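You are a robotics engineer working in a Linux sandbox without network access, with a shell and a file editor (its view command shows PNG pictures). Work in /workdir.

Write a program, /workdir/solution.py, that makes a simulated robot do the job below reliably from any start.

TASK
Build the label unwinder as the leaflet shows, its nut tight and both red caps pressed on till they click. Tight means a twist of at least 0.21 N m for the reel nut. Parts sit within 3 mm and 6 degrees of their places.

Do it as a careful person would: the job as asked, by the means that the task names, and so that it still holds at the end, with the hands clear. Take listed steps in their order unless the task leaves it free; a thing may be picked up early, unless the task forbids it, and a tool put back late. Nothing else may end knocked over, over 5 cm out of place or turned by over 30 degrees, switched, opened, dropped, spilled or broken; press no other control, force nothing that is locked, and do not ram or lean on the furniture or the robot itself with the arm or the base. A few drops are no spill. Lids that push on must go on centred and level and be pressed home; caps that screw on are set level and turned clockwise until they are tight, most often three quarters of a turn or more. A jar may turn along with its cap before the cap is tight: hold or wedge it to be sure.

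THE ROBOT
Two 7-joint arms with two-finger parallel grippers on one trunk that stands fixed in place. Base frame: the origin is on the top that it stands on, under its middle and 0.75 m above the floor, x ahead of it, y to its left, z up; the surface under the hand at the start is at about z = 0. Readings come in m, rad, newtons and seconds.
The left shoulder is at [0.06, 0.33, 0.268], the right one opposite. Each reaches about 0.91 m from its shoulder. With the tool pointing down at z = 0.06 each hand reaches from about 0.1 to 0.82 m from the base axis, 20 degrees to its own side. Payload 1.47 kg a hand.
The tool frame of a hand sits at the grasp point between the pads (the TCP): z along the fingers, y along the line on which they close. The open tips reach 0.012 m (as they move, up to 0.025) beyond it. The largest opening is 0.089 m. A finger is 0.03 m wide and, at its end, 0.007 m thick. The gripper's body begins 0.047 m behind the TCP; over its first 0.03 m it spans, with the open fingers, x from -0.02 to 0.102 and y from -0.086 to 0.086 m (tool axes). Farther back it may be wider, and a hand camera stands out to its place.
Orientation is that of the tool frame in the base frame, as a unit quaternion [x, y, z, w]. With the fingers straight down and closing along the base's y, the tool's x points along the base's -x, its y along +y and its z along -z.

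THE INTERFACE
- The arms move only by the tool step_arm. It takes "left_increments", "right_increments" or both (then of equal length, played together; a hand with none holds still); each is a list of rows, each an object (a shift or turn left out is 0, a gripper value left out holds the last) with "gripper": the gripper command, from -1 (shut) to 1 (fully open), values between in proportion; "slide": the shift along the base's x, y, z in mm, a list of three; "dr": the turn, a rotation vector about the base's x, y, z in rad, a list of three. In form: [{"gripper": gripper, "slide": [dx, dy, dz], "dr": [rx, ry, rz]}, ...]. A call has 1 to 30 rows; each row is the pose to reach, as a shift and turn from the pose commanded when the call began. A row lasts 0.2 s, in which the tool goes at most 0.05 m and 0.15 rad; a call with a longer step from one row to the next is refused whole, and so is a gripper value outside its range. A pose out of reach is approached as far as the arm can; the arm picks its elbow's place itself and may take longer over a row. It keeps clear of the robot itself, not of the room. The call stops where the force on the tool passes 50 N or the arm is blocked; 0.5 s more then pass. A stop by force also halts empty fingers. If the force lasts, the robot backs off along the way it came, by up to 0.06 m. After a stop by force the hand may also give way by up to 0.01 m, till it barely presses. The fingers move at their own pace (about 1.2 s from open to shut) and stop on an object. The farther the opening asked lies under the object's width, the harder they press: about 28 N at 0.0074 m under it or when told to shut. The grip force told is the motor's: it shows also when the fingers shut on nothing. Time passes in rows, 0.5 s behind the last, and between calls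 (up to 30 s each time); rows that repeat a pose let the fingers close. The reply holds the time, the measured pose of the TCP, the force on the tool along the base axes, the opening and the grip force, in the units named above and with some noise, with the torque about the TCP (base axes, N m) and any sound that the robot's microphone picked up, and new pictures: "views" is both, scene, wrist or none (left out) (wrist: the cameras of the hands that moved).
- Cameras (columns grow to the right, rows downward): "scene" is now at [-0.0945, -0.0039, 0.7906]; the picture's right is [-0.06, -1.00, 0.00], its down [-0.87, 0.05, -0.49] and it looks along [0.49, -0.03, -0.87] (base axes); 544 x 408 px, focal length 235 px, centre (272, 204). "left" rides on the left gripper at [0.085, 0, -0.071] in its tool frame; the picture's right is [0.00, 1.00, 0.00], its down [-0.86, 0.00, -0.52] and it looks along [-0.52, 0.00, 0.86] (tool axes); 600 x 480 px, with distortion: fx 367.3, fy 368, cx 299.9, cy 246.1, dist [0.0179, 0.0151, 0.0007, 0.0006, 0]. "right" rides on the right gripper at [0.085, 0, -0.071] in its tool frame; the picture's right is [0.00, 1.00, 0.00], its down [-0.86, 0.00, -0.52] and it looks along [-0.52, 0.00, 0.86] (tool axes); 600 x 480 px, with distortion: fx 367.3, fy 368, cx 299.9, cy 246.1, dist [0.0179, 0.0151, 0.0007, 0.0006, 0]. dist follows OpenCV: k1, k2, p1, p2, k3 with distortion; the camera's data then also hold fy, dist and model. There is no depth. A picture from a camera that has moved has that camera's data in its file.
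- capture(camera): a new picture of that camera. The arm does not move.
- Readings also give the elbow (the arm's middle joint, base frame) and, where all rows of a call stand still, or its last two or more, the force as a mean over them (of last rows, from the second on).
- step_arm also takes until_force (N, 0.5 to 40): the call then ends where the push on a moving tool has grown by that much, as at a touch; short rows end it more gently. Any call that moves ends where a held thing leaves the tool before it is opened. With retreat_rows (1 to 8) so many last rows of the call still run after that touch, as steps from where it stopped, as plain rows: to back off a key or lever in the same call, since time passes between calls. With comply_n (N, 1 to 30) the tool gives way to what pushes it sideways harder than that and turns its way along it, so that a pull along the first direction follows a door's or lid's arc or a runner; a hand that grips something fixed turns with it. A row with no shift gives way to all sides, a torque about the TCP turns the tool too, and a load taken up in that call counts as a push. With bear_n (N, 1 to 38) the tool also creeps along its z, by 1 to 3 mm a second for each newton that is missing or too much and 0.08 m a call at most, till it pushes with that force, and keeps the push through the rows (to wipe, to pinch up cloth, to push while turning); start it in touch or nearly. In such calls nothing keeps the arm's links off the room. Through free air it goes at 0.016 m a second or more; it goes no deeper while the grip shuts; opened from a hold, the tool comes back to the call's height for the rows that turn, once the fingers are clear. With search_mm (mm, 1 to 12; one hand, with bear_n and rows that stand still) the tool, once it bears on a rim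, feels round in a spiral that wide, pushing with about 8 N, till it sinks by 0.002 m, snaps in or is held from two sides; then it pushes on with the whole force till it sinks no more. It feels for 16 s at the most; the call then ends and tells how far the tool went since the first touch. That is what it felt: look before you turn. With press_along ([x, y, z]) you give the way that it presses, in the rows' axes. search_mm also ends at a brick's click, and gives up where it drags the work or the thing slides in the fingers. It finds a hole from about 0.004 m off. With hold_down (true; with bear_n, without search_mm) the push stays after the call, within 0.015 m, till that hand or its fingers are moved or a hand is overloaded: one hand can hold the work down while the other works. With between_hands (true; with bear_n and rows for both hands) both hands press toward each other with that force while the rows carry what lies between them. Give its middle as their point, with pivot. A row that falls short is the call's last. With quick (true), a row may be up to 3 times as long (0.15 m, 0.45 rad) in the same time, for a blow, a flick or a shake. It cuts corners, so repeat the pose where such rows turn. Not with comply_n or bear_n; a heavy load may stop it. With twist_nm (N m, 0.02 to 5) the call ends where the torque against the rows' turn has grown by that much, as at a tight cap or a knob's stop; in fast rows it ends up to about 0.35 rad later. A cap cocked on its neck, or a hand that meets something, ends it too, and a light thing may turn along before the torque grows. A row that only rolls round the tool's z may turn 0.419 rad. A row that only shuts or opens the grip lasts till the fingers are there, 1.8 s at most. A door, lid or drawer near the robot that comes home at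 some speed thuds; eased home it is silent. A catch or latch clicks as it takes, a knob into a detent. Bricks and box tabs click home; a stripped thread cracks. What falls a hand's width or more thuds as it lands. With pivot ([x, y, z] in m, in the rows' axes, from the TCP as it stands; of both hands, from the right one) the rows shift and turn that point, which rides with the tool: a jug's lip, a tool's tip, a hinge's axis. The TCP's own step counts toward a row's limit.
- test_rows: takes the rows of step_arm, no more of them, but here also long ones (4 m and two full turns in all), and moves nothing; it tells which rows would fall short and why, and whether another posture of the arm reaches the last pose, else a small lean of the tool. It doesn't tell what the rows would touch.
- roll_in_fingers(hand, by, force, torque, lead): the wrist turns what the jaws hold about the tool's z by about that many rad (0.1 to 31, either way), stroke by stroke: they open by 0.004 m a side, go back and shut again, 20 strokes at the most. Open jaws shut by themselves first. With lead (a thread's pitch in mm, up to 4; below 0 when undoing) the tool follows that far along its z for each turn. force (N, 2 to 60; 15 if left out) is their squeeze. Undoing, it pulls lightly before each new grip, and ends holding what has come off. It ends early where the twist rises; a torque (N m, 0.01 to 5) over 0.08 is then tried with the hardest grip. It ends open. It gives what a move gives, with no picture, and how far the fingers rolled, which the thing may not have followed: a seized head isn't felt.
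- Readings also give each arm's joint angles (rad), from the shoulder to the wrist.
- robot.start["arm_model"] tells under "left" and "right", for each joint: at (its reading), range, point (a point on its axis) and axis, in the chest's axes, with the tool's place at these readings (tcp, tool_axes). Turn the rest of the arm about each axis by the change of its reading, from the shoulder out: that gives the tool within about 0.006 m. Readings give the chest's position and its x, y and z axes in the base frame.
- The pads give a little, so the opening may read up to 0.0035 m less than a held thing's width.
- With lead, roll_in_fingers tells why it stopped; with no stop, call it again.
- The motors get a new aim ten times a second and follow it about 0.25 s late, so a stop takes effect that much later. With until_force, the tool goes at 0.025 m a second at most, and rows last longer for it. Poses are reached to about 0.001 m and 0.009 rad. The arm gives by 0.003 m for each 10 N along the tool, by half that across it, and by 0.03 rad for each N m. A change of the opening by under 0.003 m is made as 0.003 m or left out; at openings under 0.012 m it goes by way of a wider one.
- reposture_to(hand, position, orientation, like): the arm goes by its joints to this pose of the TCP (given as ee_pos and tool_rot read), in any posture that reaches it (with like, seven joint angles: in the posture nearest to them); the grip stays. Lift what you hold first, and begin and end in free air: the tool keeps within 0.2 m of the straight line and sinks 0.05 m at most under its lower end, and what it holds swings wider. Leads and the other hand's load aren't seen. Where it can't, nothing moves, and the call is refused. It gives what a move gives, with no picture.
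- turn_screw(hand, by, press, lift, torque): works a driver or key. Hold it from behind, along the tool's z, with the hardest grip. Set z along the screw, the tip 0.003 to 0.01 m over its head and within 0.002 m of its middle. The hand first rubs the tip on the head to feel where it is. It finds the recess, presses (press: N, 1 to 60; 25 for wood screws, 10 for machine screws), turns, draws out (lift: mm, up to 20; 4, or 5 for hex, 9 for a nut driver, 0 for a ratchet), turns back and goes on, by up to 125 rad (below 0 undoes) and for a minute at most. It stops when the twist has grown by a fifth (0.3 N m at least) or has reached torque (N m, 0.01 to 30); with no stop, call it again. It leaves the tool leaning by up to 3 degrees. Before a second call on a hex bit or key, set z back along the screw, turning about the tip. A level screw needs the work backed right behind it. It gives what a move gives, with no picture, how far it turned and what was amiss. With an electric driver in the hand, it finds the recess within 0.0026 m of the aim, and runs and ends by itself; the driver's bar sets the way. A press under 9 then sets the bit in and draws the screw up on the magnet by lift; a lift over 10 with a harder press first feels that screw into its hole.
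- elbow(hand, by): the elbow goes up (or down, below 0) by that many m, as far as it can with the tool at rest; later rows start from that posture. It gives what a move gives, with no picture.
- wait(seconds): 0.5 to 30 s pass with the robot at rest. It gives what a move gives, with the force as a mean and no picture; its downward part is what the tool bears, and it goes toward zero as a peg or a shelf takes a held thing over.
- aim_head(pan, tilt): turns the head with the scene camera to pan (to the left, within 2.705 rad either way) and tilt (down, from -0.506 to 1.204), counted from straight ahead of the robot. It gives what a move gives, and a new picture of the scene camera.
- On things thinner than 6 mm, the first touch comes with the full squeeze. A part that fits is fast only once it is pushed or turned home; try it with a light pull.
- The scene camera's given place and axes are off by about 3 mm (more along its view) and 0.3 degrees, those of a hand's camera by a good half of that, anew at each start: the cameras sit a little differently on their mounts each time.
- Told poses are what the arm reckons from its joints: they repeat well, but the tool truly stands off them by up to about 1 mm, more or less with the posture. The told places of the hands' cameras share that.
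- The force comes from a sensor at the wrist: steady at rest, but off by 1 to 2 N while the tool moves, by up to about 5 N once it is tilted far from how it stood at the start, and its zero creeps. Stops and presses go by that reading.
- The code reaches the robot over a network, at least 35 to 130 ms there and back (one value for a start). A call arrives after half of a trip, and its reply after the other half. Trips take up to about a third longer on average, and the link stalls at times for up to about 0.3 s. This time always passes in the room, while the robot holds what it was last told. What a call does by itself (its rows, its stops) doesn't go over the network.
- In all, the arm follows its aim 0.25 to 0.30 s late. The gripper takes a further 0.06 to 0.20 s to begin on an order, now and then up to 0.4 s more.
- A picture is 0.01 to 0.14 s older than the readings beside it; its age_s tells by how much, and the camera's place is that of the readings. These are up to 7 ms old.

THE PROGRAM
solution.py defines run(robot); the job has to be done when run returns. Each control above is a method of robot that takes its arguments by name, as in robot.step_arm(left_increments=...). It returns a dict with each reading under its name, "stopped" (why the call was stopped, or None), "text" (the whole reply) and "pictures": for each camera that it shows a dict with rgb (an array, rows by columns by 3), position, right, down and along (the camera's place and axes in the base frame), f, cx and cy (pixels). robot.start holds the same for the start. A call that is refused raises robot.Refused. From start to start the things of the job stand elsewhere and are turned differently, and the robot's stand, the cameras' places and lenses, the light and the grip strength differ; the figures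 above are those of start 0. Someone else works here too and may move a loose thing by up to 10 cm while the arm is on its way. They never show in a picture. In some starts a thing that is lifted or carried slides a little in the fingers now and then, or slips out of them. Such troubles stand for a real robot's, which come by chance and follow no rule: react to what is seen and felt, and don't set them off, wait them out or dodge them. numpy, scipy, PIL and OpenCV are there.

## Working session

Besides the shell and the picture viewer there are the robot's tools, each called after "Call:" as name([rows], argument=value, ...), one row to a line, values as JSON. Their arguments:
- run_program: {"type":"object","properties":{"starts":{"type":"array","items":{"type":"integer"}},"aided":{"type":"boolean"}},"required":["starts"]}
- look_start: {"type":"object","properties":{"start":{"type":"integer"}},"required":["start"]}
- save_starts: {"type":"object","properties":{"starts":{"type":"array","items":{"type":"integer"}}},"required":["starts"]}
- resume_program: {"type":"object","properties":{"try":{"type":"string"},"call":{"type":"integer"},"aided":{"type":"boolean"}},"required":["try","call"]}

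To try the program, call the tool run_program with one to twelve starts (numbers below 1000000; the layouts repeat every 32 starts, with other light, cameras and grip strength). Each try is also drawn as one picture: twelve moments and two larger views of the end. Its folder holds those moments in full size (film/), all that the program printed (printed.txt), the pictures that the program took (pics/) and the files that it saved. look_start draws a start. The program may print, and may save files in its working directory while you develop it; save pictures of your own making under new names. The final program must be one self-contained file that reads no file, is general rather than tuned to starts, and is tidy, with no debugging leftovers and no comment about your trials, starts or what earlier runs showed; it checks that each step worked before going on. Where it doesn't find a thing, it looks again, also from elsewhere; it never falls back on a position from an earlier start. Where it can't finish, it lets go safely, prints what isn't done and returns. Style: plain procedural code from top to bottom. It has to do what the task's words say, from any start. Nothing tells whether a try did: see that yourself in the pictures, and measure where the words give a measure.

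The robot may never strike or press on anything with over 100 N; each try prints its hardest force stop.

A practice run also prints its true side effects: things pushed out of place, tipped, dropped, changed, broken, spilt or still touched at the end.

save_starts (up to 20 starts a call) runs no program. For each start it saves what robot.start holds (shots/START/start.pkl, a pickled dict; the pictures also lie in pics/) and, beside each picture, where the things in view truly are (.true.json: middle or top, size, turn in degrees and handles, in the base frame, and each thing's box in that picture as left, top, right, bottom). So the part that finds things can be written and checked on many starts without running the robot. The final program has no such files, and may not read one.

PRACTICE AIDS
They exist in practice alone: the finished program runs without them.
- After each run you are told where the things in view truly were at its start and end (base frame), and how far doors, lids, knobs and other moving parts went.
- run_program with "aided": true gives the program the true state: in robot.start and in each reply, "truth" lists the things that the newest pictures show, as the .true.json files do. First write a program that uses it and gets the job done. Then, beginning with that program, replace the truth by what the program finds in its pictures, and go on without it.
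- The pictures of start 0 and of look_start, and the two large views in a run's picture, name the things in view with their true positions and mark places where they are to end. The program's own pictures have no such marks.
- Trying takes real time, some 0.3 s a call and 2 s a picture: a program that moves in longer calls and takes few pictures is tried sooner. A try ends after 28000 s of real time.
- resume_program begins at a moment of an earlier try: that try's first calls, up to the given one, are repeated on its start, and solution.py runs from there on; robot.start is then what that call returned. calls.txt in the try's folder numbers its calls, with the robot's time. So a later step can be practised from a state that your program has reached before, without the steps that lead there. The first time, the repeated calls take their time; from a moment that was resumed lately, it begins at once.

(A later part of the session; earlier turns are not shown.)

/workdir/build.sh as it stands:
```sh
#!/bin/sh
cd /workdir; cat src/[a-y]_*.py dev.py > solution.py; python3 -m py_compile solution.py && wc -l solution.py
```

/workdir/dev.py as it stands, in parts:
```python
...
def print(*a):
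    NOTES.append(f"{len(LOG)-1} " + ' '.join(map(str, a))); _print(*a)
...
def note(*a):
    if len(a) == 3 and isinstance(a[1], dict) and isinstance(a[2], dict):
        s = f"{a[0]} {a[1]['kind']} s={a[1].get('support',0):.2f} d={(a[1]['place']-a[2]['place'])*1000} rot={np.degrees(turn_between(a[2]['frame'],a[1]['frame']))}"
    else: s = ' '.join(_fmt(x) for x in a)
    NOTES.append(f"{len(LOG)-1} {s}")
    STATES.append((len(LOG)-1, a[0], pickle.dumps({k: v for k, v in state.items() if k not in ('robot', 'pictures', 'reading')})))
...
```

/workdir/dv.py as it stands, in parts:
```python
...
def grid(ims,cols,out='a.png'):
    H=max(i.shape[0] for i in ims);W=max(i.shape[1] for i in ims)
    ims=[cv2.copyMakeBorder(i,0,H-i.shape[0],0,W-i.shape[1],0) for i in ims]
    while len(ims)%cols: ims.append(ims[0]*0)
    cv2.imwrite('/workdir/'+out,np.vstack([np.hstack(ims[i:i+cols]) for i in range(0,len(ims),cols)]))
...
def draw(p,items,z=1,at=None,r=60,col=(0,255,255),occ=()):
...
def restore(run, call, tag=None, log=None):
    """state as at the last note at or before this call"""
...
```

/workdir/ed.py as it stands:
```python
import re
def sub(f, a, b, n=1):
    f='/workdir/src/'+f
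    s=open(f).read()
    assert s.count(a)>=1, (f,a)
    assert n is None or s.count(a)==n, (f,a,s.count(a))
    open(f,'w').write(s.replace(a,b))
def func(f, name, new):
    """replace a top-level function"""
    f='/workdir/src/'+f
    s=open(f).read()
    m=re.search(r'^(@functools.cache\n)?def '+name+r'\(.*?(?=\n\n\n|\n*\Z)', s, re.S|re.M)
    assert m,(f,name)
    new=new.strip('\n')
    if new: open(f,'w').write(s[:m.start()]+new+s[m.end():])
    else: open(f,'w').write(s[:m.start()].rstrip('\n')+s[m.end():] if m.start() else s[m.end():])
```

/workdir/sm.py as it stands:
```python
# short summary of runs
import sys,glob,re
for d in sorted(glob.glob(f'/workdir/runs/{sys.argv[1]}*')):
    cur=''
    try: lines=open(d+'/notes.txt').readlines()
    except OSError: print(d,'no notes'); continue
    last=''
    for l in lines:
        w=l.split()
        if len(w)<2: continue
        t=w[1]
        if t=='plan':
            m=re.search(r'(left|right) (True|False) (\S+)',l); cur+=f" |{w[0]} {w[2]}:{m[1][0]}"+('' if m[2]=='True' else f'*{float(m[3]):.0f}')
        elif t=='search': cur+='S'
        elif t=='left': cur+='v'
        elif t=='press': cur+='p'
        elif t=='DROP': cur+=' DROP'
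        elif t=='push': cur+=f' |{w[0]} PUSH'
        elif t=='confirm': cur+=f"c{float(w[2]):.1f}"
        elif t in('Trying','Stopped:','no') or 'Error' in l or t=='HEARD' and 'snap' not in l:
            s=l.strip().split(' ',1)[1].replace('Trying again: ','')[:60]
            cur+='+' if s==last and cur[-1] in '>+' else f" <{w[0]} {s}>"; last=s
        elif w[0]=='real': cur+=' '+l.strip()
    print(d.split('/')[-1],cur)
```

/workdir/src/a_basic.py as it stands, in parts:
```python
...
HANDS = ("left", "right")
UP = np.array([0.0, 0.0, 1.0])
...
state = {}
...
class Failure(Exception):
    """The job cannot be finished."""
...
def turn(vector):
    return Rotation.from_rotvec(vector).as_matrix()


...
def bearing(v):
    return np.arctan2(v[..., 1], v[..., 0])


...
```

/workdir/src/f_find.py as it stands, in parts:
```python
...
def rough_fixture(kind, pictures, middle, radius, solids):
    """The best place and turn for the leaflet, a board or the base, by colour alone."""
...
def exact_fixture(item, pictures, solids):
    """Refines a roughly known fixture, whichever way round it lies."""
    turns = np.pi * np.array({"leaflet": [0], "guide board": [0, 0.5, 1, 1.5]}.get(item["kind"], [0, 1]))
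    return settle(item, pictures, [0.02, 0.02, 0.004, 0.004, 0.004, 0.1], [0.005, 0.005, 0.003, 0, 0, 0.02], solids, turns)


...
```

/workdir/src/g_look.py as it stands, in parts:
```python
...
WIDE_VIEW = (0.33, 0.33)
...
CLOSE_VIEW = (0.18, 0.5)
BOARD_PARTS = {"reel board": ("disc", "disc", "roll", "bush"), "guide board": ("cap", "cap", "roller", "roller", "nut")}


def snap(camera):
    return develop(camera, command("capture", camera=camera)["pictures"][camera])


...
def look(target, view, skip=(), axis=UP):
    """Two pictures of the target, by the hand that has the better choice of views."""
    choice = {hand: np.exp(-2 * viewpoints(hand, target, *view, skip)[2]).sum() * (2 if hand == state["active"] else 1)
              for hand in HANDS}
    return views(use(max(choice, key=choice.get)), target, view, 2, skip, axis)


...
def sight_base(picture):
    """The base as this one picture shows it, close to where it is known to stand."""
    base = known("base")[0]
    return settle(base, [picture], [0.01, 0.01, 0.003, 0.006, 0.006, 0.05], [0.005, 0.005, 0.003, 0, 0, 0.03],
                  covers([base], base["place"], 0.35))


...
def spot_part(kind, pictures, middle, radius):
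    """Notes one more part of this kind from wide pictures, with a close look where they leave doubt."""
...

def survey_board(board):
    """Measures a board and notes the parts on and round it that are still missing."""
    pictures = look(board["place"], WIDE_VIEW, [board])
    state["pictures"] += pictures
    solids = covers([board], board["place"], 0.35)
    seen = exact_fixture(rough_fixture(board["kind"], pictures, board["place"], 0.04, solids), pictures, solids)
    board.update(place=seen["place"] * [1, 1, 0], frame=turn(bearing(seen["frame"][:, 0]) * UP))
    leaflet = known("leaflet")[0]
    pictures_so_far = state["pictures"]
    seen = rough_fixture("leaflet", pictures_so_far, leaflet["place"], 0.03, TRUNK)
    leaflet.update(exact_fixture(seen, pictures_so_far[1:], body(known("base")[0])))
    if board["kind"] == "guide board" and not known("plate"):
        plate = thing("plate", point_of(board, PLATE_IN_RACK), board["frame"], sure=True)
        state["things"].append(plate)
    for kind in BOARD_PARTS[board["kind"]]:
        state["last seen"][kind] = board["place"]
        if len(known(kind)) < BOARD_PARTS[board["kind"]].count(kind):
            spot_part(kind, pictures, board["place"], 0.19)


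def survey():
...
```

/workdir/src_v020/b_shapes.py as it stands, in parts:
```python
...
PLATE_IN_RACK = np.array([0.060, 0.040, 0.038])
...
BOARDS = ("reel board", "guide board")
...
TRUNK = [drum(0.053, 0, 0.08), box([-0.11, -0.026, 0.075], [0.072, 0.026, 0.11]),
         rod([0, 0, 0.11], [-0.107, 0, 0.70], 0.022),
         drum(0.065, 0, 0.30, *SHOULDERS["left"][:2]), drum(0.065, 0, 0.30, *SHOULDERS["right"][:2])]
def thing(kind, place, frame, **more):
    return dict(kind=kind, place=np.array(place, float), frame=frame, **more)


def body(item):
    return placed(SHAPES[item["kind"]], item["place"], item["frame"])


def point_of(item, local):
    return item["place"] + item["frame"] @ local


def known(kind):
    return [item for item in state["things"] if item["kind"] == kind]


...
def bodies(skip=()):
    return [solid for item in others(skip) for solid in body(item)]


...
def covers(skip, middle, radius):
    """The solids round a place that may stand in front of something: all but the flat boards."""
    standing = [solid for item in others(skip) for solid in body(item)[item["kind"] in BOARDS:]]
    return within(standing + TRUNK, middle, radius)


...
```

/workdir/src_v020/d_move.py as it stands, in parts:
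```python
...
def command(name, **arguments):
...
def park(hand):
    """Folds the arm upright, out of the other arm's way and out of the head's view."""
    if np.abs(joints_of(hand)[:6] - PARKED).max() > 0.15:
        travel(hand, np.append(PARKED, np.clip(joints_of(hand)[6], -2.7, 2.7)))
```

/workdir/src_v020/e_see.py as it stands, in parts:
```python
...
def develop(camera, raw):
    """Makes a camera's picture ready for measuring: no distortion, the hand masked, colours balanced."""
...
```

```bash
cd /workdir && export OMP_NUM_THREADS=1 OPENBLAS_NUM_THREADS=1 && python3 - <<'E'
from ed import *
func('g_look.py','survey_board','''
def survey_board(board):
    """Measures a board and notes the parts on and round it that are still missing."""
    pictures = look(board["place"], WIDE_VIEW, [board])
    state["pictures"] += pictures
    solids = covers([board], board["place"], 0.35)
    seen = exact_fixture(rough_fixture(board["kind"], pictures, board["place"], 0.04, solids), pictures, solids)
    note("board", seen, board)
    board.update(place=seen["place"] * [1, 1, 0], frame=turn(bearing(seen["frame"][:, 0]) * UP))
    leaflet = known("leaflet")[0]
    seen = rough_fixture("leaflet", state["pictures"], leaflet["place"], 0.03, TRUNK)
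    leaflet.update(exact_fixture(seen, state["pictures"][1:], body(known("base")[0])))
    for kind in BOARD_PARTS[board["kind"]]:
        state["last seen"][kind] = board["place"]
    if board["kind"] == "guide board" and not known("plate"):
        state["things"].append(thing("plate", point_of(board, PLATE_IN_RACK), board["frame"], sure=True))
    for kind in BOARD_PARTS[board["kind"]]:
        if len(known(kind)) < BOARD_PARTS[board["kind"]].count(kind):
            spot_part(kind, pictures, board["place"], 0.19)
''')
sub('g_look.py','''BOARD_PARTS = {"reel board": ("disc", "disc", "roll", "bush"), "guide board": ("cap", "cap", "roller", "roller", "nut")}''',
'''BOARD_PARTS = {"reel board": ("disc", "disc", "roll", "bush"),
               "guide board": ("plate", "cap", "cap", "roller", "roller", "nut")}''')
func('g_look.py','survey','''
def spot_fixture(kind):
    """Notes roughly where the leaflet, the base or a board is; the head turns if it doesn't show well."""
    for pan in (None, 0.45, -0.55):
        if pan is not None:
            state["pictures"].append(develop("scene", command("aim_head", pan=pan, tilt=1.15)["pictures"]["scene"]))
        item = rough_fixture(kind, state["pictures"], np.array([0.35, -0.02, 0]), 0.42, TRUNK + bodies())
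        note("fixture", item)
        if item["support"] > 0.6:
            return state["things"].append(item)
    raise Failure(f"the {kind} is not to be seen")


def survey():
    """Finds the leaflet, the base, the boards and the parts."""
    for hand in HANDS:
        park(hand)
    state["pictures"] = [snap("scene")]
    for kind in ("leaflet", "base") + BOARDS:
        spot_fixture(kind)
    for kind in BOARDS[::-1]:
        try:
            survey_board(known(kind)[0])
        except Trouble as trouble:
            print(f"Trying again: {trouble}.")
            survey_board(known(kind)[0])
''')
E
./build.sh
```

```text
1771 solution.py
```

Call:
run_program(starts=[98,100,101,104,107,108,117,121,122,124,125,127])

```text
start 98: the program ran to its end; ended at 648 s after 278 calls; force stops 0; side effects: none; picture: runs/021_start98/film.png
truly, at the start (base frame, m): unwinder base middle [0.264, -0.073, 0.054], turned -149.0 degrees; reel disc middle [0.143, 0.202, 0.019], turned -42.0 degrees; reel disc middle [0.231, 0.121, 0.019], turned -42.0 degrees; pickup label roll middle [0.076, 0.13, 0.029], turned -42.0 degrees; brass bush middle [0.129, 0.084, 0.014], turned 100.0 degrees; guide roller middle [0.468, -0.136, 0.009], turned -142.0 degrees; guide roller middle [0.384, -0.299, 0.009], turned -59.0 degrees; peel plate middle [0.563, -0.29, 0.038], turned -53.0 degrees; reel nut middle [0.511, -0.224, 0.016], turned -8.0 degrees; pin cap middle [0.473, -0.331, 0.016], turned 52.0 degrees; pin cap middle [0.511, -0.279, 0.016], turned 165.0 degrees; unwinder leaflet middle [0.536, 0.054, 0.133], turned -55.0 degrees; guide board middle [0.495, -0.266, 0.012], turned -53.0 degrees; right window handle middle [0.575, 0.294, 0.527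], turned to 0.0 degrees (shut 0.0, open 90.0); reel board middle [0.16, 0.132, 0.004], turned -42.0 degrees
truly, at the end (base frame, m): unwinder base middle [0.264, -0.073, 0.054], turned -149.0 degrees; reel disc middle [0.306, -0.047, 0.083], turned -64.0 degrees; reel disc middle [0.307, -0.047, 0.038], turned -41.0 degrees; guide roller middle [0.25, -0.118, 0.044], turned 84.0 degrees; guide roller middle [0.201, -0.085, 0.044], turned 99.0 degrees; peel plate middle [0.194, -0.15, 0.046], turned -149.0 degrees; reel nut middle [0.306, -0.047, 0.102], turned -15.0 degrees; pin cap middle [0.201, -0.085, 0.08], turned 103.0 degrees; pin cap middle [0.251, -0.119, 0.08], turned 170.0 degrees; right window handle middle [0.575, 0.294, 0.527], turned to 0.0 degrees (shut 0.0, open 90.0)
truly, parts that move: right window handle turns from 0 (shut) to 90 (open) degrees: 0 at the start, 0 to 0 on the way, 0 at the end
The unwinder is built.

start 100: the program ran to its end; ended at 657 s after 282 calls; force stops 0; side effects: none; picture: runs/021_start100/film.png
truly, at the start (base frame, m): unwinder base middle [0.299, -0.033, 0.054], turned -174.0 degrees; reel disc middle [0.315, 0.412, 0.019], turned 136.0 degrees; reel disc middle [0.346, 0.238, 0.019], turned -81.0 degrees; pickup label roll middle [0.237, 0.277, 0.029], turned -79.0 degrees; brass bush middle [0.209, 0.202, 0.012], turned 92.0 degrees; guide roller middle [0.453, -0.131, 0.036], turned -100.0 degrees; guide roller middle [0.475, -0.225, 0.036], turned -176.0 degrees; peel plate middle [0.461, -0.269, 0.038], turned -77.0 degrees; reel nut middle [0.313, -0.139, 0.012], turned 83.0 degrees; pin cap middle [0.325, -0.23, 0.008], turned -37.0 degrees; pin cap middle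 [0.408, -0.179, 0.016], turned 137.0 degrees; unwinder leaflet middle [0.578, 0.078, 0.133], turned -74.0 degrees; guide board middle [0.409, -0.22, 0.012], turned -77.0 degrees; reel board middle [0.297, 0.291, 0.004], turned -81.0 degrees; right window handle middle [0.709, 0.26, 0.527], turned to 0.0 degrees (shut 0.0, open 90.0)
truly, at the end (base frame, m): unwinder base middle [0.299, -0.033, 0.054], turned -174.0 degrees; reel disc middle [0.35, -0.028, 0.083], turned 172.0 degrees; reel disc middle [0.35, -0.028, 0.038], turned -148.0 degrees; guide roller middle [0.238, -0.017, 0.044], turned -148.0 degrees; guide roller middle [0.268, -0.069, 0.044], turned -137.0 degrees; peel plate middle [0.203, -0.072, 0.046], turned 6.0 degrees; reel nut middle [0.349, -0.028, 0.102], turned 88.0 degrees; pin cap middle [0.268, -0.068, 0.08], turned 34.0 degrees; pin cap middle [0.238, -0.017, 0.08], turned 167.0 degrees
truly, parts that move: right window handle turns from 0 (shut) to 90 (open) degrees: 0 at the start, 0 to 0 on the way, 0 at the end
Trying again: the roll has left the fingers.
The unwinder is built.

start 101: the program ran to its end; ended at 871 s after 338 calls; force stops 0; side effects: none; picture: runs/021_start101/film.png
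truly, at the start (base frame, m): unwinder base middle [0.335, -0.102, 0.054], turned -43.0 degrees; reel disc middle [0.141, 0.153, 0.019], turned -44.0 degrees; reel disc middle [0.228, 0.071, 0.019], turned -44.0 degrees; pickup label roll middle [0.074, 0.082, 0.029], turned -44.0 degrees; brass bush middle [0.144, 0.014, 0.014], turned -102.0 degrees; guide roller middle [0.503, -0.165, 0.036], turned -107.0 degrees; guide roller middle [0.545, -0.214, 0.036], turned -22.0 degrees; peel plate middle [0.588, -0.29, 0.038], turned -45.0 degrees; reel nut middle [0.652, -0.279, 0.013], turned -66.0 degrees; pin cap middle [0.491, -0.346, 0.016], turned -163.0 degrees; pin cap middle [0.492, -0.258, 0.016], turned -170.0 degrees; unwinder leaflet middle [0.502, 0.063, 0.133], turned -45.0 degrees; guide board middle [0.517, -0.277, 0.012], turned -45.0 degrees
truly, at the end (base frame, m): unwinder base middle [0.334, -0.102, 0.054], turned -43.0 degrees; reel disc middle [0.298, -0.068, 0.083], turned -65.0 degrees; reel disc middle [0.298, -0.068, 0.038], turned -78.0 degrees; guide roller middle [0.382, -0.103, 0.044], turned -54.0 degrees; guide roller middle [0.363, -0.159, 0.044], turned 18.0 degrees; peel plate middle [0.427, -0.15, 0.046], turned -43.0 degrees; reel nut middle [0.298, -0.068, 0.102], turned -13.0 degrees; pin cap middle [0.382, -0.103, 0.08], turned -19.0 degrees; pin cap middle [0.363, -0.159, 0.08], turned -175.0 degrees; right window handle middle [0.514, 0.289, 0.527], turned to 0.0 degrees (shut 0.0, open 90.0)
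truly, parts that move: right window handle turns from 0 (shut) to 90 (open) degrees: 0 at the start, 0 to 0 on the way, 0 at the end
Trying again: the disc is not where it was.
Trying again: the plate did not go on.
Trying again: the plate did not go on.
Trying again: the plate did not go on.
The unwinder is built.

start 104: the program ran to its end; ended at 651 s after 282 calls; force stops 0; side effects: none; picture: runs/021_start104/film.png
truly, at the start (base frame, m): unwinder base middle [0.352, -0.087, 0.054], turned -43.0 degrees; reel disc middle [0.156, 0.174, 0.019], turned -45.0 degrees; reel disc middle [0.241, 0.089, 0.019], turned -45.0 degrees; pickup label roll middle [0.087, 0.105, 0.029], turned -45.0 degrees; brass bush middle [0.131, 0.002, 0.012], turned -30.0 degrees; guide roller middle [0.513, -0.36, 0.036], turned -124.0 degrees; guide roller middle [0.417, -0.258, 0.036], turned -24.0 degrees; peel plate middle [0.597, -0.285, 0.038], turned -47.0 degrees; reel nut middle [0.511, -0.145, 0.012], turned 21.0 degrees; pin cap middle [0.622, -0.301, 0.016], turned 109.0 degrees; pin cap middle [0.497, -0.296, 0.016], turned -47.0 degrees; unwinder leaflet middle [0.49, 0.085, 0.133], turned -44.0 degrees; guide board middle [0.527, -0.268, 0.012], turned -47.0 degrees; reel board middle [0.17, 0.104, 0.004], turned -45.0 degrees
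truly, at the end (base frame, m): unwinder base middle [0.352, -0.087, 0.054], turned -43.0 degrees; reel disc middle [0.315, -0.054, 0.083], turned -97.0 degrees; reel disc middle [0.316, -0.053, 0.038], turned -59.0 degrees; guide roller middle [0.381, -0.144, 0.044], turned 1.0 degrees; guide roller middle [0.399, -0.088, 0.044], turned 38.0 degrees; peel plate middle [0.444, -0.135, 0.046], turned -43.0 degrees; reel nut middle [0.315, -0.053, 0.102], turned -47.0 degrees; pin cap middle [0.399, -0.088, 0.08], turned 45.0 degrees; pin cap middle [0.381, -0.144, 0.08], turned -51.0 degrees; right window handle middle [0.519, 0.3, 0.527], turned to 0.0 degrees (shut 0.0, open 90.0)
truly, parts that move: right window handle turns from 0 (shut) to 90 (open) degrees: 0 at the start, 0 to 0 on the way, 0 at the end
The unwinder is built.

start 107: the program ran to its end; ended at 62 s after 40 calls; force stops 0; side effects: none; picture: runs/021_start107/film.png
truly, at the start (base frame, m): unwinder base middle [0.265, -0.187, 0.054], turned 13.0 degrees; reel disc middle [0.188, 0.145, 0.019], turned -57.0 degrees; reel disc middle [0.254, 0.045, 0.019], turned -57.0 degrees; pickup label roll middle [0.065, 0.149, 0.027], turned -143.0 degrees; brass bush middle [0.133, -0.002, 0.014], turned 2.0 degrees; guide roller middle [0.467, -0.312, 0.036], turned 66.0 degrees; guide roller middle [0.425, -0.333, 0.036], turned -105.0 degrees; peel plate middle [0.528, -0.389, 0.038], turned -56.0 degrees; reel nut middle [0.392, -0.287, 0.011], turned -94.0 degrees; pin cap middle [0.337, -0.324, 0.008], turned -78.0 degrees; pin cap middle [0.511, -0.448, 0.008], turned -107.0 degrees; guide board middle [0.462, -0.361, 0.012], turned -56.0 degrees; unwinder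 leaflet middle [0.509, -0.019, 0.133], turned -59.0 degrees; right window handle middle [0.572, 0.194, 0.527], turned to 0.0 degrees (shut 0.0, open 90.0); reel board middle [0.188, 0.073, 0.004], turned -57.0 degrees
truly, at the end (base frame, m): unwinder base middle [0.265, -0.187, 0.054], turned 13.0 degrees; reel disc middle [0.188, 0.145, 0.019], turned -57.0 degrees; reel disc middle [0.254, 0.045, 0.019], turned -57.0 degrees; pickup label roll middle [0.065, 0.149, 0.027], turned -143.0 degrees; brass bush middle [0.133, -0.002, 0.014], turned 2.0 degrees; guide roller middle [0.467, -0.312, 0.036], turned 66.0 degrees; guide roller middle [0.425, -0.333, 0.036], turned -105.0 degrees; peel plate middle [0.528, -0.389, 0.038], turned -56.0 degrees; reel nut middle [0.392, -0.287, 0.011], turned -94.0 degrees; pin cap middle [0.337, -0.324, 0.008], turned -78.0 degrees; pin cap middle [0.511, -0.448, 0.008], turned -107.0 degrees; right window handle middle [0.572, 0.194, 0.527], turned to 0.0 degrees (shut 0.0, open 90.0)
truly, parts that move: right window handle turns from 0 (shut) to 90 (open) degrees: 0 at the start, 0 to 0 on the way, 0 at the end
Trying again: the base is not to be found.
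Stopped: the base is not to be found. Not fitted: bush, disc, roll, disc, nut, roller, roller, cap, cap, plate.

start 108: the program ran to its end; ended at 801 s after 332 calls; force stops 0; side effects: none; picture: runs/021_start108/film.png
truly, at the start (base frame, m): unwinder base middle [0.235, -0.036, 0.054], turned 139.0 degrees; reel disc middle [0.341, 0.291, 0.019], turned -96.0 degrees; reel disc middle [0.329, 0.171, 0.019], turned -96.0 degrees; pickup label roll middle [0.244, 0.3, 0.029], turned -96.0 degrees; brass bush middle [0.196, 0.17, 0.014], turned -83.0 degrees; guide roller middle [0.257, -0.405, 0.009], turned 179.0 degrees; guide roller middle [0.146, -0.275, 0.009], turned 57.0 degrees; peel plate middle [0.288, -0.338, 0.038], turned -94.0 degrees; reel nut middle [0.316, -0.29, 0.016], turned 176.0 degrees; pin cap middle [0.217, -0.185, 0.016], turned 86.0 degrees; unwinder leaflet middle [0.499, -0.022, 0.133], turned -94.0 degrees; guide board middle [0.253, -0.275, 0.012], turned -94.0 degrees
truly, at the end (base frame, m): unwinder base middle [0.236, -0.036, 0.054], turned 139.0 degrees; reel disc middle [0.273, -0.068, 0.083], turned -171.0 degrees; reel disc middle [0.273, -0.069, 0.038], turned -140.0 degrees; guide roller middle [0.204, 0.02, 0.044], turned 145.0 degrees; guide roller middle [0.146, -0.275, 0.009], turned 57.0 degrees; peel plate middle [0.288, -0.338, 0.038], turned -94.0 degrees; reel nut middle [0.273, -0.069, 0.102], turned -94.0 degrees; pin cap middle [0.217, -0.185, 0.016], turned 86.0 degrees; pin cap middle [0.158, -0.188, 0.008], turned 84.0 degrees
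Trying again: the left arm did not get through: stopped (left hand): the held thing left the tool; the commanded pose is now the measured one.
Trying again: the right arm did not get through: stopped (right hand): the held thing left the tool; the commanded pose is now the measured one.
Trying again: the fingers did not get round the roller.
Trying again: the fingers did not get round the roller.
Trying again: the fingers did not get round the roller.
Trying again: the fingers did not get round the roller.
Trying again: the fingers did not get round the roller.
Trying again: the fingers did not get round the roller.
Trying again: the fingers did not get round the roller.
Trying again: the fingers did not get round the roller.
Trying again: the fingers did not get round the roller.
Stopped: the roller could not be fitted. Not fitted: roller, cap, cap, plate.

start 117: the program ran to its end; ended at 336 s after 185 calls; force stops 0; side effects: none; picture: runs/021_start117/film.png
truly, at the start (base frame, m): unwinder base middle [0.328, -0.081, 0.054], turned -137.0 degrees; reel disc middle [0.123, 0.209, 0.019], turned 28.0 degrees; reel disc middle [0.237, 0.09, 0.019], turned -45.0 degrees; pickup label roll middle [0.146, 0.037, 0.029], turned 47.0 degrees; brass bush middle [0.006, 0.124, 0.011], turned 93.0 degrees; guide roller middle [0.518, -0.253, 0.036], turned -62.0 degrees; guide roller middle [0.453, -0.235, 0.036], turned -93.0 degrees; peel plate middle [0.595, -0.279, 0.038], turned -45.0 degrees; reel nut middle [0.506, -0.143, 0.009], turned -23.0 degrees; pin cap middle [0.646, -0.33, 0.008], turned -136.0 degrees; pin cap middle [0.496, -0.293, 0.016], turned -45.0 degrees; unwinder leaflet middle [0.508, 0.083, 0.133], turned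 -47.0 degrees; guide board middle [0.525, -0.265, 0.012], turned -45.0 degrees; reel board middle [0.166, 0.105, 0.004], turned -45.0 degrees
truly, at the end (base frame, m): unwinder base middle [0.328, -0.081, 0.054], turned -137.0 degrees; reel disc middle [0.123, 0.209, 0.019], turned 28.0 degrees; reel disc middle [0.237, 0.09, 0.019], turned -45.0 degrees; pickup label roll middle [0.146, 0.037, 0.029], turned 47.0 degrees; brass bush middle [0.006, 0.124, 0.011], turned 93.0 degrees; guide roller middle [0.518, -0.253, 0.036], turned -62.0 degrees; guide roller middle [0.453, -0.235, 0.036], turned -93.0 degrees; peel plate middle [0.595, -0.279, 0.038], turned -45.0 degrees; reel nut middle [0.506, -0.143, 0.009], turned -23.0 degrees; pin cap middle [0.646, -0.33, 0.008], turned -136.0 degrees; pin cap middle [0.496, -0.293, 0.016], turned -45.0 degrees
Trying again: the base is not to be found.
Trying again: the base is not to be found.
Trying again: the base is not to be found.
Trying again: the base is not to be found.
Trying again: the base is not to be found.
Trying again: the base is not to be found.
Trying again: the base is not to be found.
Trying again: the base is not to be found.
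Trying again: the base is not to be found.
Stopped: the bush could not be fitted. Not fitted: bush, disc, roll, disc, nut, roller, roller, cap, cap, plate.

start 121: the program ran to its end; ended at 969 s after 434 calls; force stops 0; side effects: none; picture: runs/021_start121/film.png
truly, at the start (base frame, m): unwinder base middle [0.332, -0.166, 0.054], turned -54.0 degrees; reel disc middle [0.192, 0.131, 0.019], turned -56.0 degrees; reel disc middle [0.259, 0.031, 0.019], turned -56.0 degrees; pickup label roll middle [0.111, 0.076, 0.029], turned -56.0 degrees; brass bush middle [0.136, -0.034, 0.013], turned -115.0 degrees; guide roller middle [0.596, -0.453, 0.009], turned -150.0 degrees; guide roller middle [0.357, -0.357, 0.036], turned 41.0 degrees; peel plate middle [0.527, -0.415, 0.038], turned -58.0 degrees; reel nut middle [0.479, -0.402, 0.016], turned -165.0 degrees; pin cap middle [0.404, -0.304, 0.008], turned -153.0 degrees; pin cap middle [0.479, -0.472, 0.016], turned -169.0 degrees; unwinder leaflet middle [0.525, -0.053, 0.133], turned -58.0 degrees; right window handle middle [0.588, 0.166, 0.527], turned to 0.0 degrees (shut 0.0, open 90.0); guide board middle [0.461, -0.385, 0.012], turned -58.0 degrees; reel board middle [0.193, 0.059, 0.004], turned -56.0 degrees
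truly, at the end (base frame, m): unwinder base middle [0.33, -0.166, 0.054], turned -53.0 degrees; reel disc middle [0.301, -0.125, 0.083], turned -100.0 degrees; reel disc middle [0.3, -0.125, 0.038], turned -77.0 degrees; pickup label roll middle [0.3, -0.125, 0.052], turned 152.0 degrees; guide roller middle [0.376, -0.175, 0.044], turned 114.0 degrees; guide roller middle [0.348, -0.227, 0.044], turned 29.0 degrees; peel plate middle [0.413, -0.228, 0.046], turned 127.0 degrees; reel nut middle [0.3, -0.125, 0.102], turned -119.0 degrees; pin cap middle [0.377, -0.175, 0.08], turned -158.0 degrees; pin cap middle [0.348, -0.227, 0.08], turned -6.0 degrees; right window handle middle [0.588, 0.166, 0.527], turned to 0.0 degrees (shut 0.0, open 90.0)
truly, parts that move: right window handle turns from 0 (shut) to 90 (open) degrees: 0 at the start, 0 to 0 on the way, 0 at the end
Trying again: the right arm did not get through: stopped (right hand): the held thing left the tool; the commanded pose is now the measured one.
Trying again: the fingers did not get round the roller.
Trying again: the fingers did not get round the cap.
Trying again: the fingers did not get round the cap.
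The unwinder is built.

start 122: the program ran to its end; ended at 833 s after 378 calls; force stops 0; side effects: none; picture: runs/021_start122/film.png
truly, at the start (base frame, m): unwinder base middle [0.337, -0.138, 0.054], turned 42.0 degrees; reel disc middle [0.144, 0.166, 0.019], turned -48.0 degrees; reel disc middle [0.228, 0.057, 0.019], turned -42.0 degrees; pickup label roll middle [0.072, 0.1, 0.029], turned -48.0 degrees; brass bush middle [0.092, -0.03, 0.006], turned 34.0 degrees; guide roller middle [0.528, -0.274, 0.036], turned 5.0 degrees; guide roller middle [0.581, -0.403, 0.009], turned 39.0 degrees; peel plate middle [0.561, -0.338, 0.038], turned -50.0 degrees; reel nut middle [0.39, -0.333, 0.012], turned -152.0 degrees; pin cap middle [0.599, -0.284, 0.008], turned -61.0 degrees; pin cap middle [0.579, -0.361, 0.016], turned 74.0 degrees; unwinder leaflet middle [0.504, 0.021, 0.133], turned -50.0 degrees; right window handle middle [0.535, 0.246, 0.527], turned to 0.0 degrees (shut 0.0, open 90.0); guide board middle [0.492, -0.318, 0.012], turned -50.0 degrees; reel board middle [0.155, 0.095, 0.004], turned -48.0 degrees
truly, at the end (base frame, m): unwinder base middle [0.337, -0.138, 0.054], turned 43.0 degrees; reel disc middle [0.3, -0.172, 0.083], turned -68.0 degrees; reel disc middle [0.3, -0.172, 0.038], turned -89.0 degrees; pickup label roll middle [0.3, -0.172, 0.052], turned -163.0 degrees; guide roller middle [0.395, -0.114, 0.044], turned 102.0 degrees; guide roller middle [0.341, -0.091, 0.044], turned 24.0 degrees; peel plate middle [0.39, -0.05, 0.046], turned 43.0 degrees; reel nut middle [0.3, -0.172, 0.102], turned -174.0 degrees; pin cap middle [0.341, -0.091, 0.08], turned -107.0 degrees; pin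 cap middle [0.396, -0.114, 0.08], turned 61.0 degrees; right window handle middle [0.535, 0.246, 0.527], turned to 0.0 degrees (shut 0.0, open 90.0)
truly, parts that move: right window handle turns from 0 (shut) to 90 (open) degrees: 0 at the start, 0 to 0 on the way, 0 at the end
Trying again: the bush has left the fingers.
Trying again: the bush has left the fingers.
The unwinder is built.

start 124: the program ran to its end; ended at 719 s after 321 calls; force stops 0; side effects: none; picture: runs/021_start124/film.png
truly, at the start (base frame, m): unwinder base middle [0.418, -0.181, 0.054], turned -160.0 degrees; reel disc middle [0.195, 0.083, 0.019], turned -32.0 degrees; reel disc middle [0.297, 0.02, 0.019], turned -32.0 degrees; pickup label roll middle [0.143, 0.0, 0.029], turned -32.0 degrees; brass bush middle [0.201, -0.145, 0.006], turned -86.0 degrees; guide roller middle [0.533, -0.245, 0.009], turned 98.0 degrees; guide roller middle [0.71, -0.202, 0.036], turned 117.0 degrees; peel plate middle [0.739, -0.244, 0.038], turned -30.0 degrees; reel nut middle [0.714, -0.342, 0.016], turned 107.0 degrees; pin cap middle [0.768, -0.27, 0.008], turned -111.0 degrees; pin cap middle [0.545, -0.288, 0.008], turned 145.0 degrees; unwinder leaflet middle [0.54, 0.091, 0.133], turned -28.0 degrees; reel board middle [0.225, 0.017, 0.004], turned -32.0 degrees
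truly, at the end (base frame, m): unwinder base middle [0.418, -0.181, 0.054], turned -160.0 degrees; reel disc middle [0.465, -0.164, 0.083], turned -118.0 degrees; reel disc middle [0.465, -0.163, 0.038], turned -63.0 degrees; pickup label roll middle [0.465, -0.162, 0.052], turned -145.0 degrees; guide roller middle [0.396, -0.223, 0.044], turned -113.0 degrees; guide roller middle [0.354, -0.181, 0.044], turned 68.0 degrees; peel plate middle [0.334, -0.242, 0.046], turned -160.0 degrees; reel nut middle [0.465, -0.164, 0.102], turned 99.0 degrees; pin cap middle [0.354, -0.181, 0.08], turned -94.0 degrees; pin cap middle [0.396, -0.223, 0.08], turned -79.0 degrees; right window handle middle [0.519, 0.297, 0.527], turned to 0.0 degrees (shut 0.0, open 90.0)
truly, parts that move: right window handle turns from 0 (shut) to 90 (open) degrees: 0 at the start, 0 to 0 on the way, 0 at the end
The unwinder is built.

start 125: the program ran to its end; ended at 353 s after 178 calls; force stops 0; side effects: none; picture: runs/021_start125/film.png
truly, at the start (base frame, m): unwinder base middle [0.275, -0.22, 0.054], turned -9.0 degrees; reel disc middle [0.17, 0.114, 0.019], turned -56.0 degrees; reel disc middle [0.237, 0.014, 0.019], turned -56.0 degrees; pickup label roll middle [0.089, 0.059, 0.029], turned -56.0 degrees; brass bush middle [0.094, -0.098, 0.006], turned 128.0 degrees; guide roller middle [0.608, -0.443, 0.009], turned 34.0 degrees; guide roller middle [0.469, -0.43, 0.036], turned 177.0 degrees; peel plate middle [0.52, -0.417, 0.038], turned -56.0 degrees; reel nut middle [0.519, -0.463, 0.012], turned 46.0 degrees; pin cap middle [0.449, -0.469, 0.016], turned 22.0 degrees; pin cap middle [0.422, -0.332, 0.016], turned -62.0 degrees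; unwinder leaflet middle [0.497, -0.04, 0.133], turned -61.0 degrees; guide board middle [0.453, -0.389, 0.012], turned -56.0 degrees; reel board middle [0.171, 0.042, 0.004], turned -56.0 degrees
truly, at the end (base frame, m): unwinder base middle [0.275, -0.22, 0.054], turned -9.0 degrees; reel disc middle [0.225, -0.212, 0.084], turned 112.0 degrees; reel disc middle [0.226, -0.213, 0.039], turned -55.0 degrees; guide roller middle [0.608, -0.443, 0.009], turned 34.0 degrees; guide roller middle [0.469, -0.43, 0.036], turned 177.0 degrees; peel plate middle [0.52, -0.417, 0.038], turned -56.0 degrees; reel nut middle [0.519, -0.463, 0.012], turned 46.0 degrees; pin cap middle [0.449, -0.469, 0.016], turned 22.0 degrees; pin cap middle [0.422, -0.332, 0.016], turned -62.0 degrees; reel board middle [0.171, 0.042, 0.004], turned -56.0 degrees; unwinder leaflet middle [0.497, -0.04, 0.133], turned -61.0 degrees; guide board middle [0.453, -0.389, 0.012], turned -56.0 degrees
truly, parts that move: right window handle turns from 0 (shut) to 90 (open) degrees: 0 at the start, 0 to 0 on the way, 0 at the end
Trying again: the left hand cannot bring the roll to its place.
Trying again: the left arm did not get through: stopped (left hand): the held thing left the tool; the commanded pose is now the measured one.
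Trying again: the left arm did not get through: stopped (left hand): the held thing left the tool; the commanded pose is now the measured one.
Trying again: no clear way for the left arm.
Trying again: no clear way for the left arm.
Trying again: no clear way for the left arm.
Trying again: no clear way for the left arm.
Trying again: no clear way for the left arm.
Trying again: no clear way for the left arm.
Trying again: no clear way for the left arm.
Trying again: no clear way for the left arm.
Trying again: no clear way for the left arm.
Stopped: the nut could not be fitted. Not fitted: nut, roller, roller, cap, cap, plate.
The hands stay where they are: no clear way for the left arm.

start 127: the program ran to its end; ended at 63 s after 40 calls; force stops 0; side effects: none; picture: runs/021_start127/film.png
truly, at the start (base frame, m): unwinder base middle [0.313, -0.159, 0.054], turned -44.0 degrees; reel disc middle [0.128, 0.194, 0.017], turned 41.0 degrees; reel disc middle [0.215, 0.012, 0.019], turned 132.0 degrees; pickup label roll middle [0.089, 0.075, 0.029], turned -53.0 degrees; brass bush middle [0.132, -0.034, 0.014], turned -150.0 degrees; guide roller middle [0.47, -0.307, 0.036], turned 105.0 degrees; guide roller middle [0.378, -0.419, 0.009], turned -56.0 degrees; peel plate middle [0.545, -0.376, 0.038], turned -53.0 degrees; reel nut middle [0.358, -0.333, 0.012], turned 133.0 degrees; pin cap middle [0.495, -0.362, 0.016], turned 3.0 degrees; pin cap middle [0.497, -0.264, 0.016], turned 60.0 degrees; unwinder leaflet middle [0.483, 0.008, 0.133], turned -53.0 degrees; guide board middle [0.477, -0.352, 0.012], turned -53.0 degrees; reel board middle [0.171, 0.062, 0.004], turned -53.0 degrees
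truly, at the end (base frame, m): unwinder base middle [0.313, -0.159, 0.054], turned -44.0 degrees; reel disc middle [0.128, 0.194, 0.017], turned 41.0 degrees; reel disc middle [0.215, 0.012, 0.019], turned 132.0 degrees; pickup label roll middle [0.089, 0.075, 0.029], turned -53.0 degrees; brass bush middle [0.132, -0.034, 0.014], turned -150.0 degrees; guide roller middle [0.47, -0.307, 0.036], turned 105.0 degrees; guide roller middle [0.378, -0.419, 0.009], turned -56.0 degrees; peel plate middle [0.545, -0.376, 0.038], turned -53.0 degrees; reel nut middle [0.358, -0.333, 0.012], turned 133.0 degrees; pin cap middle [0.495, -0.362, 0.016], turned 3.0 degrees; pin cap middle [0.497, -0.264, 0.016], turned 60.0 degrees; right window handle middle [0.554, 0.209, 0.527], turned to 0.0 degrees (shut 0.0, open 90.0)
truly, parts that move: right window handle turns from 0 (shut) to 90 (open) degrees: 0 at the start, 0 to 0 on the way, 0 at the end
Trying again: the base is not to be found.
Stopped: the base is not to be found. Not fitted: bush, disc, roll, disc, nut, roller, roller, cap, cap, plate.
```

```bash
cd /workdir; python3 sm.py 021 | cut -c1-900; grep -h 'find base\|fixture' runs/021_start{107,127}/notes.txt | cut -c1-200; grep -h 'find base' runs/021_start117/notes.txt | head -5
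```

```text
021_start100  |26 bush:rvvSvc0.9 |47 disc:rvc0.8 |66 roll:r <75 the roll has left the fingers.> |79 roll:rvc0.9 |98 disc:lvc0.8 |123 nut:l*-35 |144 nut:lvc0.8 |167 roller:lvc0.9 |186 roller:lvvvc0.8 |212 cap:lvpc0.9 |235 cap:lvppc0.9 |259 plate:rvvSvc0.8 real 1532s cpu 42s
021_start101  |23 bush:rvvSvc0.9 |43 disc:r <46 the disc is not where it was.> |54 disc:rvc0.8 |78 roll:rvc0.9 |97 disc:rvvc0.7 |116 nut:r*75 |137 nut:rvc0.8 |160 roller:rvc0.9 |179 roller:rvc0.9 |198 cap:rvvSvpc0.9 |224 cap:rvvppc0.9 |250 plate:rvvSvvSvS <274 the plate did not go on.>vvSvvSvS <289 the plate did not go on.>vvSvvSvS <304 the plate did not go on.> |315 plate:rvvSvc0.7 real 2386s cpu 47s
021_start104  |29 bush:r*150 |48 bush:lvc0.9 |75 disc:lvc0.8 |94 roll:rvc0.8 |115 disc:rvc0.7 |133 nut:rvc0.7 |157 roller:rvc0.9c0.8 |181 roller:rvvvc0.9c0.8 |208 cap:rvvSvppc0.9 |235 cap:rvvppc0.9 |262 plate:rvvc0.7 real 1524s cpu 45s
021_start107  <21 the base is not to be found.> <39 Stopped: the base is not to be found. Not fitted: bush, disc> real 107s cpu 14s
021_start108  |37 bush:rvvvc0.9 |60 disc:rvvSvc0.8 |80 roll:rvc0.8 |99 disc:rvc0.8 |117 nut:l <129 the left arm did not get through: stopped (left hand): the h> |133 nut:lvvSvc0.8 |159 roller:r*-110 <172 HEARD thud> <172 the right arm did not get through: stopped (right hand): the> |182 roller:l*65 |203 roller:lvvvc0.9 |225 roller:l*65 <232 the fingers did not get round the roller.> |237 roller:l*-110 <244 the fingers did not get round the roller.> |249 roller:l*75 <256 the fingers did not get round the roller.> |261 roller:l*65 <269 the fingers did not get round the roller.> |274 roller:l*-110 <281 the fingers did not get round the roller.> |286 roller:l*75 <293 the fingers did not get round the roller.> |298 roller:l*65 <306 the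 fingers did not get round the roller.> |311 roller:l*-110 <318 the fingers did not get round the roller.> |323 roller:l*75 <330 the fingers did not get round t
021_start117  |23 bush:l <43 the base is not to be found.> |43 bush:l <61 the base is not to be found.> |61 bush:l <79 the base is not to be found.> |79 bush:l <96 the base is not to be found.> |96 bush:l <114 the base is not to be found.> |114 bush:l <132 the base is not to be found.> |132 bush:l <150 the base is not to be found.> |150 bush:l <167 the base is not to be found.> |167 bush:l <184 the base is not to be found.> <184 Stopped: the bush could not be fitted. Not fitted: bush, dis> real 539s cpu 103s
021_start121  |35 bush:r*150 |53 bush:r <63 HEARD thud> <63 the right arm did not get through: stopped (right hand): the> |67 bush:rvvvSvc0.9 |90 disc:rvc0.8 |150 roll:rvc0.9 |171 disc:rvc0.7 |189 nut:rvvSvc0.8 |220 roller:rvc0.9 |239 roller:r*65 <247 the fingers did not get round the roller.> |251 roller:r*75 |275 roller:rvc0.8 |294 cap:rvvppc0.9 |321 cap:r*-65 <328 the fingers did not get round the cap.> |332 cap:r*-65 <340 the fingers did not get round the cap.> |344 cap:r*110 |364 cap:r*75 |385 cap:rvvSvppc0.9 |412 plate:rvvSvc0.8 real 2188s cpu 104s
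021_start122  |21 bush:r*-20 |41 bush:l <58 the bush has left the fingers.> |62 bush:l <70 the bush has left the fingers.> |75 bush:lvvvc0.9 |97 disc:lvc0.8 |117 roll:rvc0.9 |138 disc:rvc0.7 |156 nut:r*-45 |177 nut:rvvSvc0.8 |209 roller:rvvc0.9 |231 roller:r*75 |257 roller:rvvc0.9 |282 cap:rvvppc0.9 |309 cap:r*75 |330 cap:rvvppc1.0 |356 plate:rvvSvc0.7 real 1887s cpu 65s
021_start124  |17 bush:lvvSvSvc0.9 |46 disc:lvc0.8 |71 roll:rvvSvc0.8 |95 disc:rvvc0.6 |114 nut:rvvc0.8 |144 roller:rvvc0.9c0.9 |169 roller:r*55 |190 roller:rvvc0.9 |214 cap:r*20 |234 cap:rvpc0.9 |257 cap:r*-35 |278 cap:rvvpc0.9 |303 plate:rvc0.8 real 1682s cpu 57s
021_start125  |23 bush:lvc0.9 |50 disc:lvc0.7 |69 roll:l <79 the left hand cannot bring the roll to its place.> |89 roll:lvc0.8 |108 disc:l*-20 |127 disc:l <137 the left arm did not get through: stopped (left hand): the h> |141 disc:l <151 the left arm did not get through: stopped (left hand): the h> |159 disc:lvc0.6 <178 no clear way for the left arm.>++++++++ <178 Stopped: the nut could not be fitted. Not fitted: nut, rolle> real 645s cpu 73s
021_start127  <21 the base is not to be found.> <39 Stopped: the base is not to be found. Not fitted: bush, disc> real 109s cpu 14s
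021_start98  |18 bush:rvc0.9 |37 disc:rvc0.8 |57 roll:rvc0.8 |76 disc:rvvSvc0.7 |97 nut:rvc0.8 |128 roller:r*55 |149 roller:rvc0.9 |168 roller:r*-55 |188 roller:rvc0.9 |207 cap:rvvppc0.9 |233 cap:rvvpc0.9 |258 plate:rvvc0.6 real 1513s cpu 53s
3 fixture leaflet [426. -72.   0.] ax[0.0, 0.0, 1.0] s=2.05
3 fixture base [ 270. -188.    0.] ax[0.0, 0.0, 1.0] s=1.16
3 fixture reel board [190.  72.   0.] ax[0.0, 0.0, 1.0] s=1.15
3 fixture guide board [ 466. -364.    0.] ax[0.0, 0.0, 1.0] s=1.15
9 find base base [ 264.3 -185.4   -5.3] ax[-0.0, -0.01, 1.0] s=0.52 base [ 262.3 -183.8   -0.1] ax[0.01, -0.0, 1.0] s=0.78 base [ 261.8 -190.6   -0.2] ax[-0.0, 0.01, 1.0] s=0.78
15 find base base [ 261.9 -190.5   -0.2] ax[0.0, 0.01, 1.0] s=0.77 base [ 263.  -183.1    0.4] ax[0.01, -0.0, 1.0] s=0.78 base [ 265.2 -186.1   -5.1] ax[-0.01, -0.01, 1.0] s=0.52
21 find base base [ 264.6 -187.9   -6.2] ax[-0.0, -0.0, 1.0] s=0.44 base [ 263.3 -184.3    0.2] ax[0.0, -0.0, 1.0] s=0.55 base [ 261.9 -190.5   -0.2] ax[0.0, 0.01, 1.0] s=0.77
27 find base base [ 261.4 -190.6   -0.3] ax[0.0, 0.01, 1.0] s=0.77 base [ 263.4 -185.5   -0.7] ax[-0.0, 0.0, 1.0] s=0.49 base [ 264.3 -187.4    0.4] ax[-0.0, 0.0, 1.0] s=0.38
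33 find base base [ 264.9 -186.    -5.5] ax[-0.01, -0.01, 1.0] s=0.51 base [ 262.9 -183.     0.1] ax[0.01, -0.0, 1.0] s=0.79 base [ 261.6 -190.6   -0.2] ax[0.0, 0.01, 1.0] s=0.76
39 find base base [ 261.8 -190.5   -0.3] ax[0.0, 0.01, 1.0] s=0.76 base [ 263.3 -183.2    0.2] ax[0.01, -0.0, 1.0] s=0.77 base [ 265.3 -185.7   -5.2] ax[-0.01, -0.0, 1.0] s=0.48
3 fixture leaflet [406. -52.   0.] ax[0.0, 0.0, 1.0] s=2.07
3 fixture base [ 322. -164.    0.] ax[0.0, 0.0, 1.0] s=1.26
3 fixture reel board [174.  56.   0.] ax[0.0, 0.0, 1.0] s=1.11
3 fixture guide board [ 482. -356.    0.] ax[0.0, 0.0, 1.0] s=1.13
9 find base base [ 314.8 -161.1    0. ] ax[0.0, 0.0, 1.0] s=0.54 base [ 311.6 -156.2   -0.2] ax[-0.0, -0.0, 1.0] s=0.58 base [ 309.  -161.2    0.8] ax[0.0, 0.0, 1.0] s=0.82
15 find base base [ 308.6 -161.6    0.3] ax[0.0, 0.0, 1.0] s=0.82 base [ 311.2 -156.6   -0.3] ax[-0.0, -0.0, 1.0] s=0.54 base [ 314.8 -161.    -0.2] ax[-0.0, -0.0, 1.0] s=0.48
21 find base base [ 314.6 -161.    -0.7] ax[-0.0, -0.01, 1.0] s=0.44 base [ 311.5 -156.3   -0.4] ax[-0.0, -0.0, 1.0] s=0.57 base [ 309.  -161.4    0.4] ax[0.0, 0.0, 1.0] s=0.84
27 find base base [ 309.  -161.4    0.7] ax[0.0, 0.0, 1.0] s=0.83 base [ 311.7 -156.5   -0.3] ax[0.0, 0.0, 1.0] s=0.63 base [ 314.8 -161.3   -0.1] ax[-0.0, -0.0, 1.0] s=0.47
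33 find base base [ 314.7 -161.3   -0.4] ax[-0.0, -0.0, 1.0] s=0.47 base [ 311.1 -156.6   -0.5] ax[0.0, 0.0, 1.0] s=0.57 base [ 308.9 -161.6    0.5] ax[0.0, 0.0, 1.0] s=0.83
39 find base base [ 308.9 -161.5    0.6] ax[0.0, 0.0, 1.0] s=0.82 base [ 311.5 -156.    -0.2] ax[-0.0, -0.0, 1.0] s=0.55 base [ 314.9 -161.    -0.2] ax[-0.0, -0.0, 1.0] s=0.49
9 find base base [326.4 -78.3  -0.2] ax[0.0, -0.0, 1.0] s=0.80 base [330.7 -82.   -0.1] ax[-0.0, 0.0, 1.0] s=0.82 base [326.2 -85.1   0.3] ax[0.0, 0.0, 1.0] s=0.76
31 find base base [324.7 -81.4  -1.7] ax[0.0, 0.0, 1.0] s=0.75 base [330.  -84.   -1.7] ax[-0.0, 0.0, 1.0] s=0.78 base [329.6 -79.3   1.5] ax[0.01, 0.01, 1.0] s=0.50
37 find base base [329.9 -79.5   1.7] ax[0.01, 0.01, 1.0] s=0.51 base [330.5 -84.   -1.2] ax[-0.0, 0.0, 1.0] s=0.79 base [324.9 -81.7  -1.8] ax[0.0, 0.0, 1.0] s=0.76
43 find base base [324.8 -81.7  -1.5] ax[0.0, 0.0, 1.0] s=0.75 base [330.2 -83.9  -1.5] ax[-0.0, 0.0, 1.0] s=0.79 base [329.7 -79.4   1.7] ax[0.01, 0.01, 1.0] s=0.52
49 find base base [329.6 -79.6   1.6] ax[0.01, 0.01, 1.0] s=0.54 base [330.4 -84.1  -1.5] ax[-0.0, 0.0, 1.0] s=0.79 base [324.7 -81.5  -1.4] ax[0.0, 0.0, 1.0] s=0.75
```

```bash
cd /workdir && export OMP_NUM_THREADS=1 OPENBLAS_NUM_THREADS=1 && cat > u1.py <<'E'
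from dv import *
ims=[]
for run,call,k in (('021_start107',9,0),('021_start127',9,0),('021_start117',31,2)):
    log,pic=restore(run,call)
    C=[i for i in range(call+1) if log[i][0]=='capture'][-3:]
    p=pic(C[k]); b=sight_base(p); print(b['support'])
    ims.append(draw(p,[b],1.6,b['place']+.02*UP,190))
grid(ims,3)
E
python3 u1.py; grep -h ' base base s=' runs/021*/notes.txt | awk '{print $4}' | sort | uniq -c | head -12 | tr '\n' ' '
```

```text
0.523898817565269
0.537730870710345
0.4978679606155121
      1 s=0.63       2 s=0.64       1 s=0.66       1 s=0.70       1 s=0.71       1 s=0.72       2 s=0.73       3 s=0.74       5 s=0.75       5 s=0.76       6 s=0.77       5 s=0.78 
```

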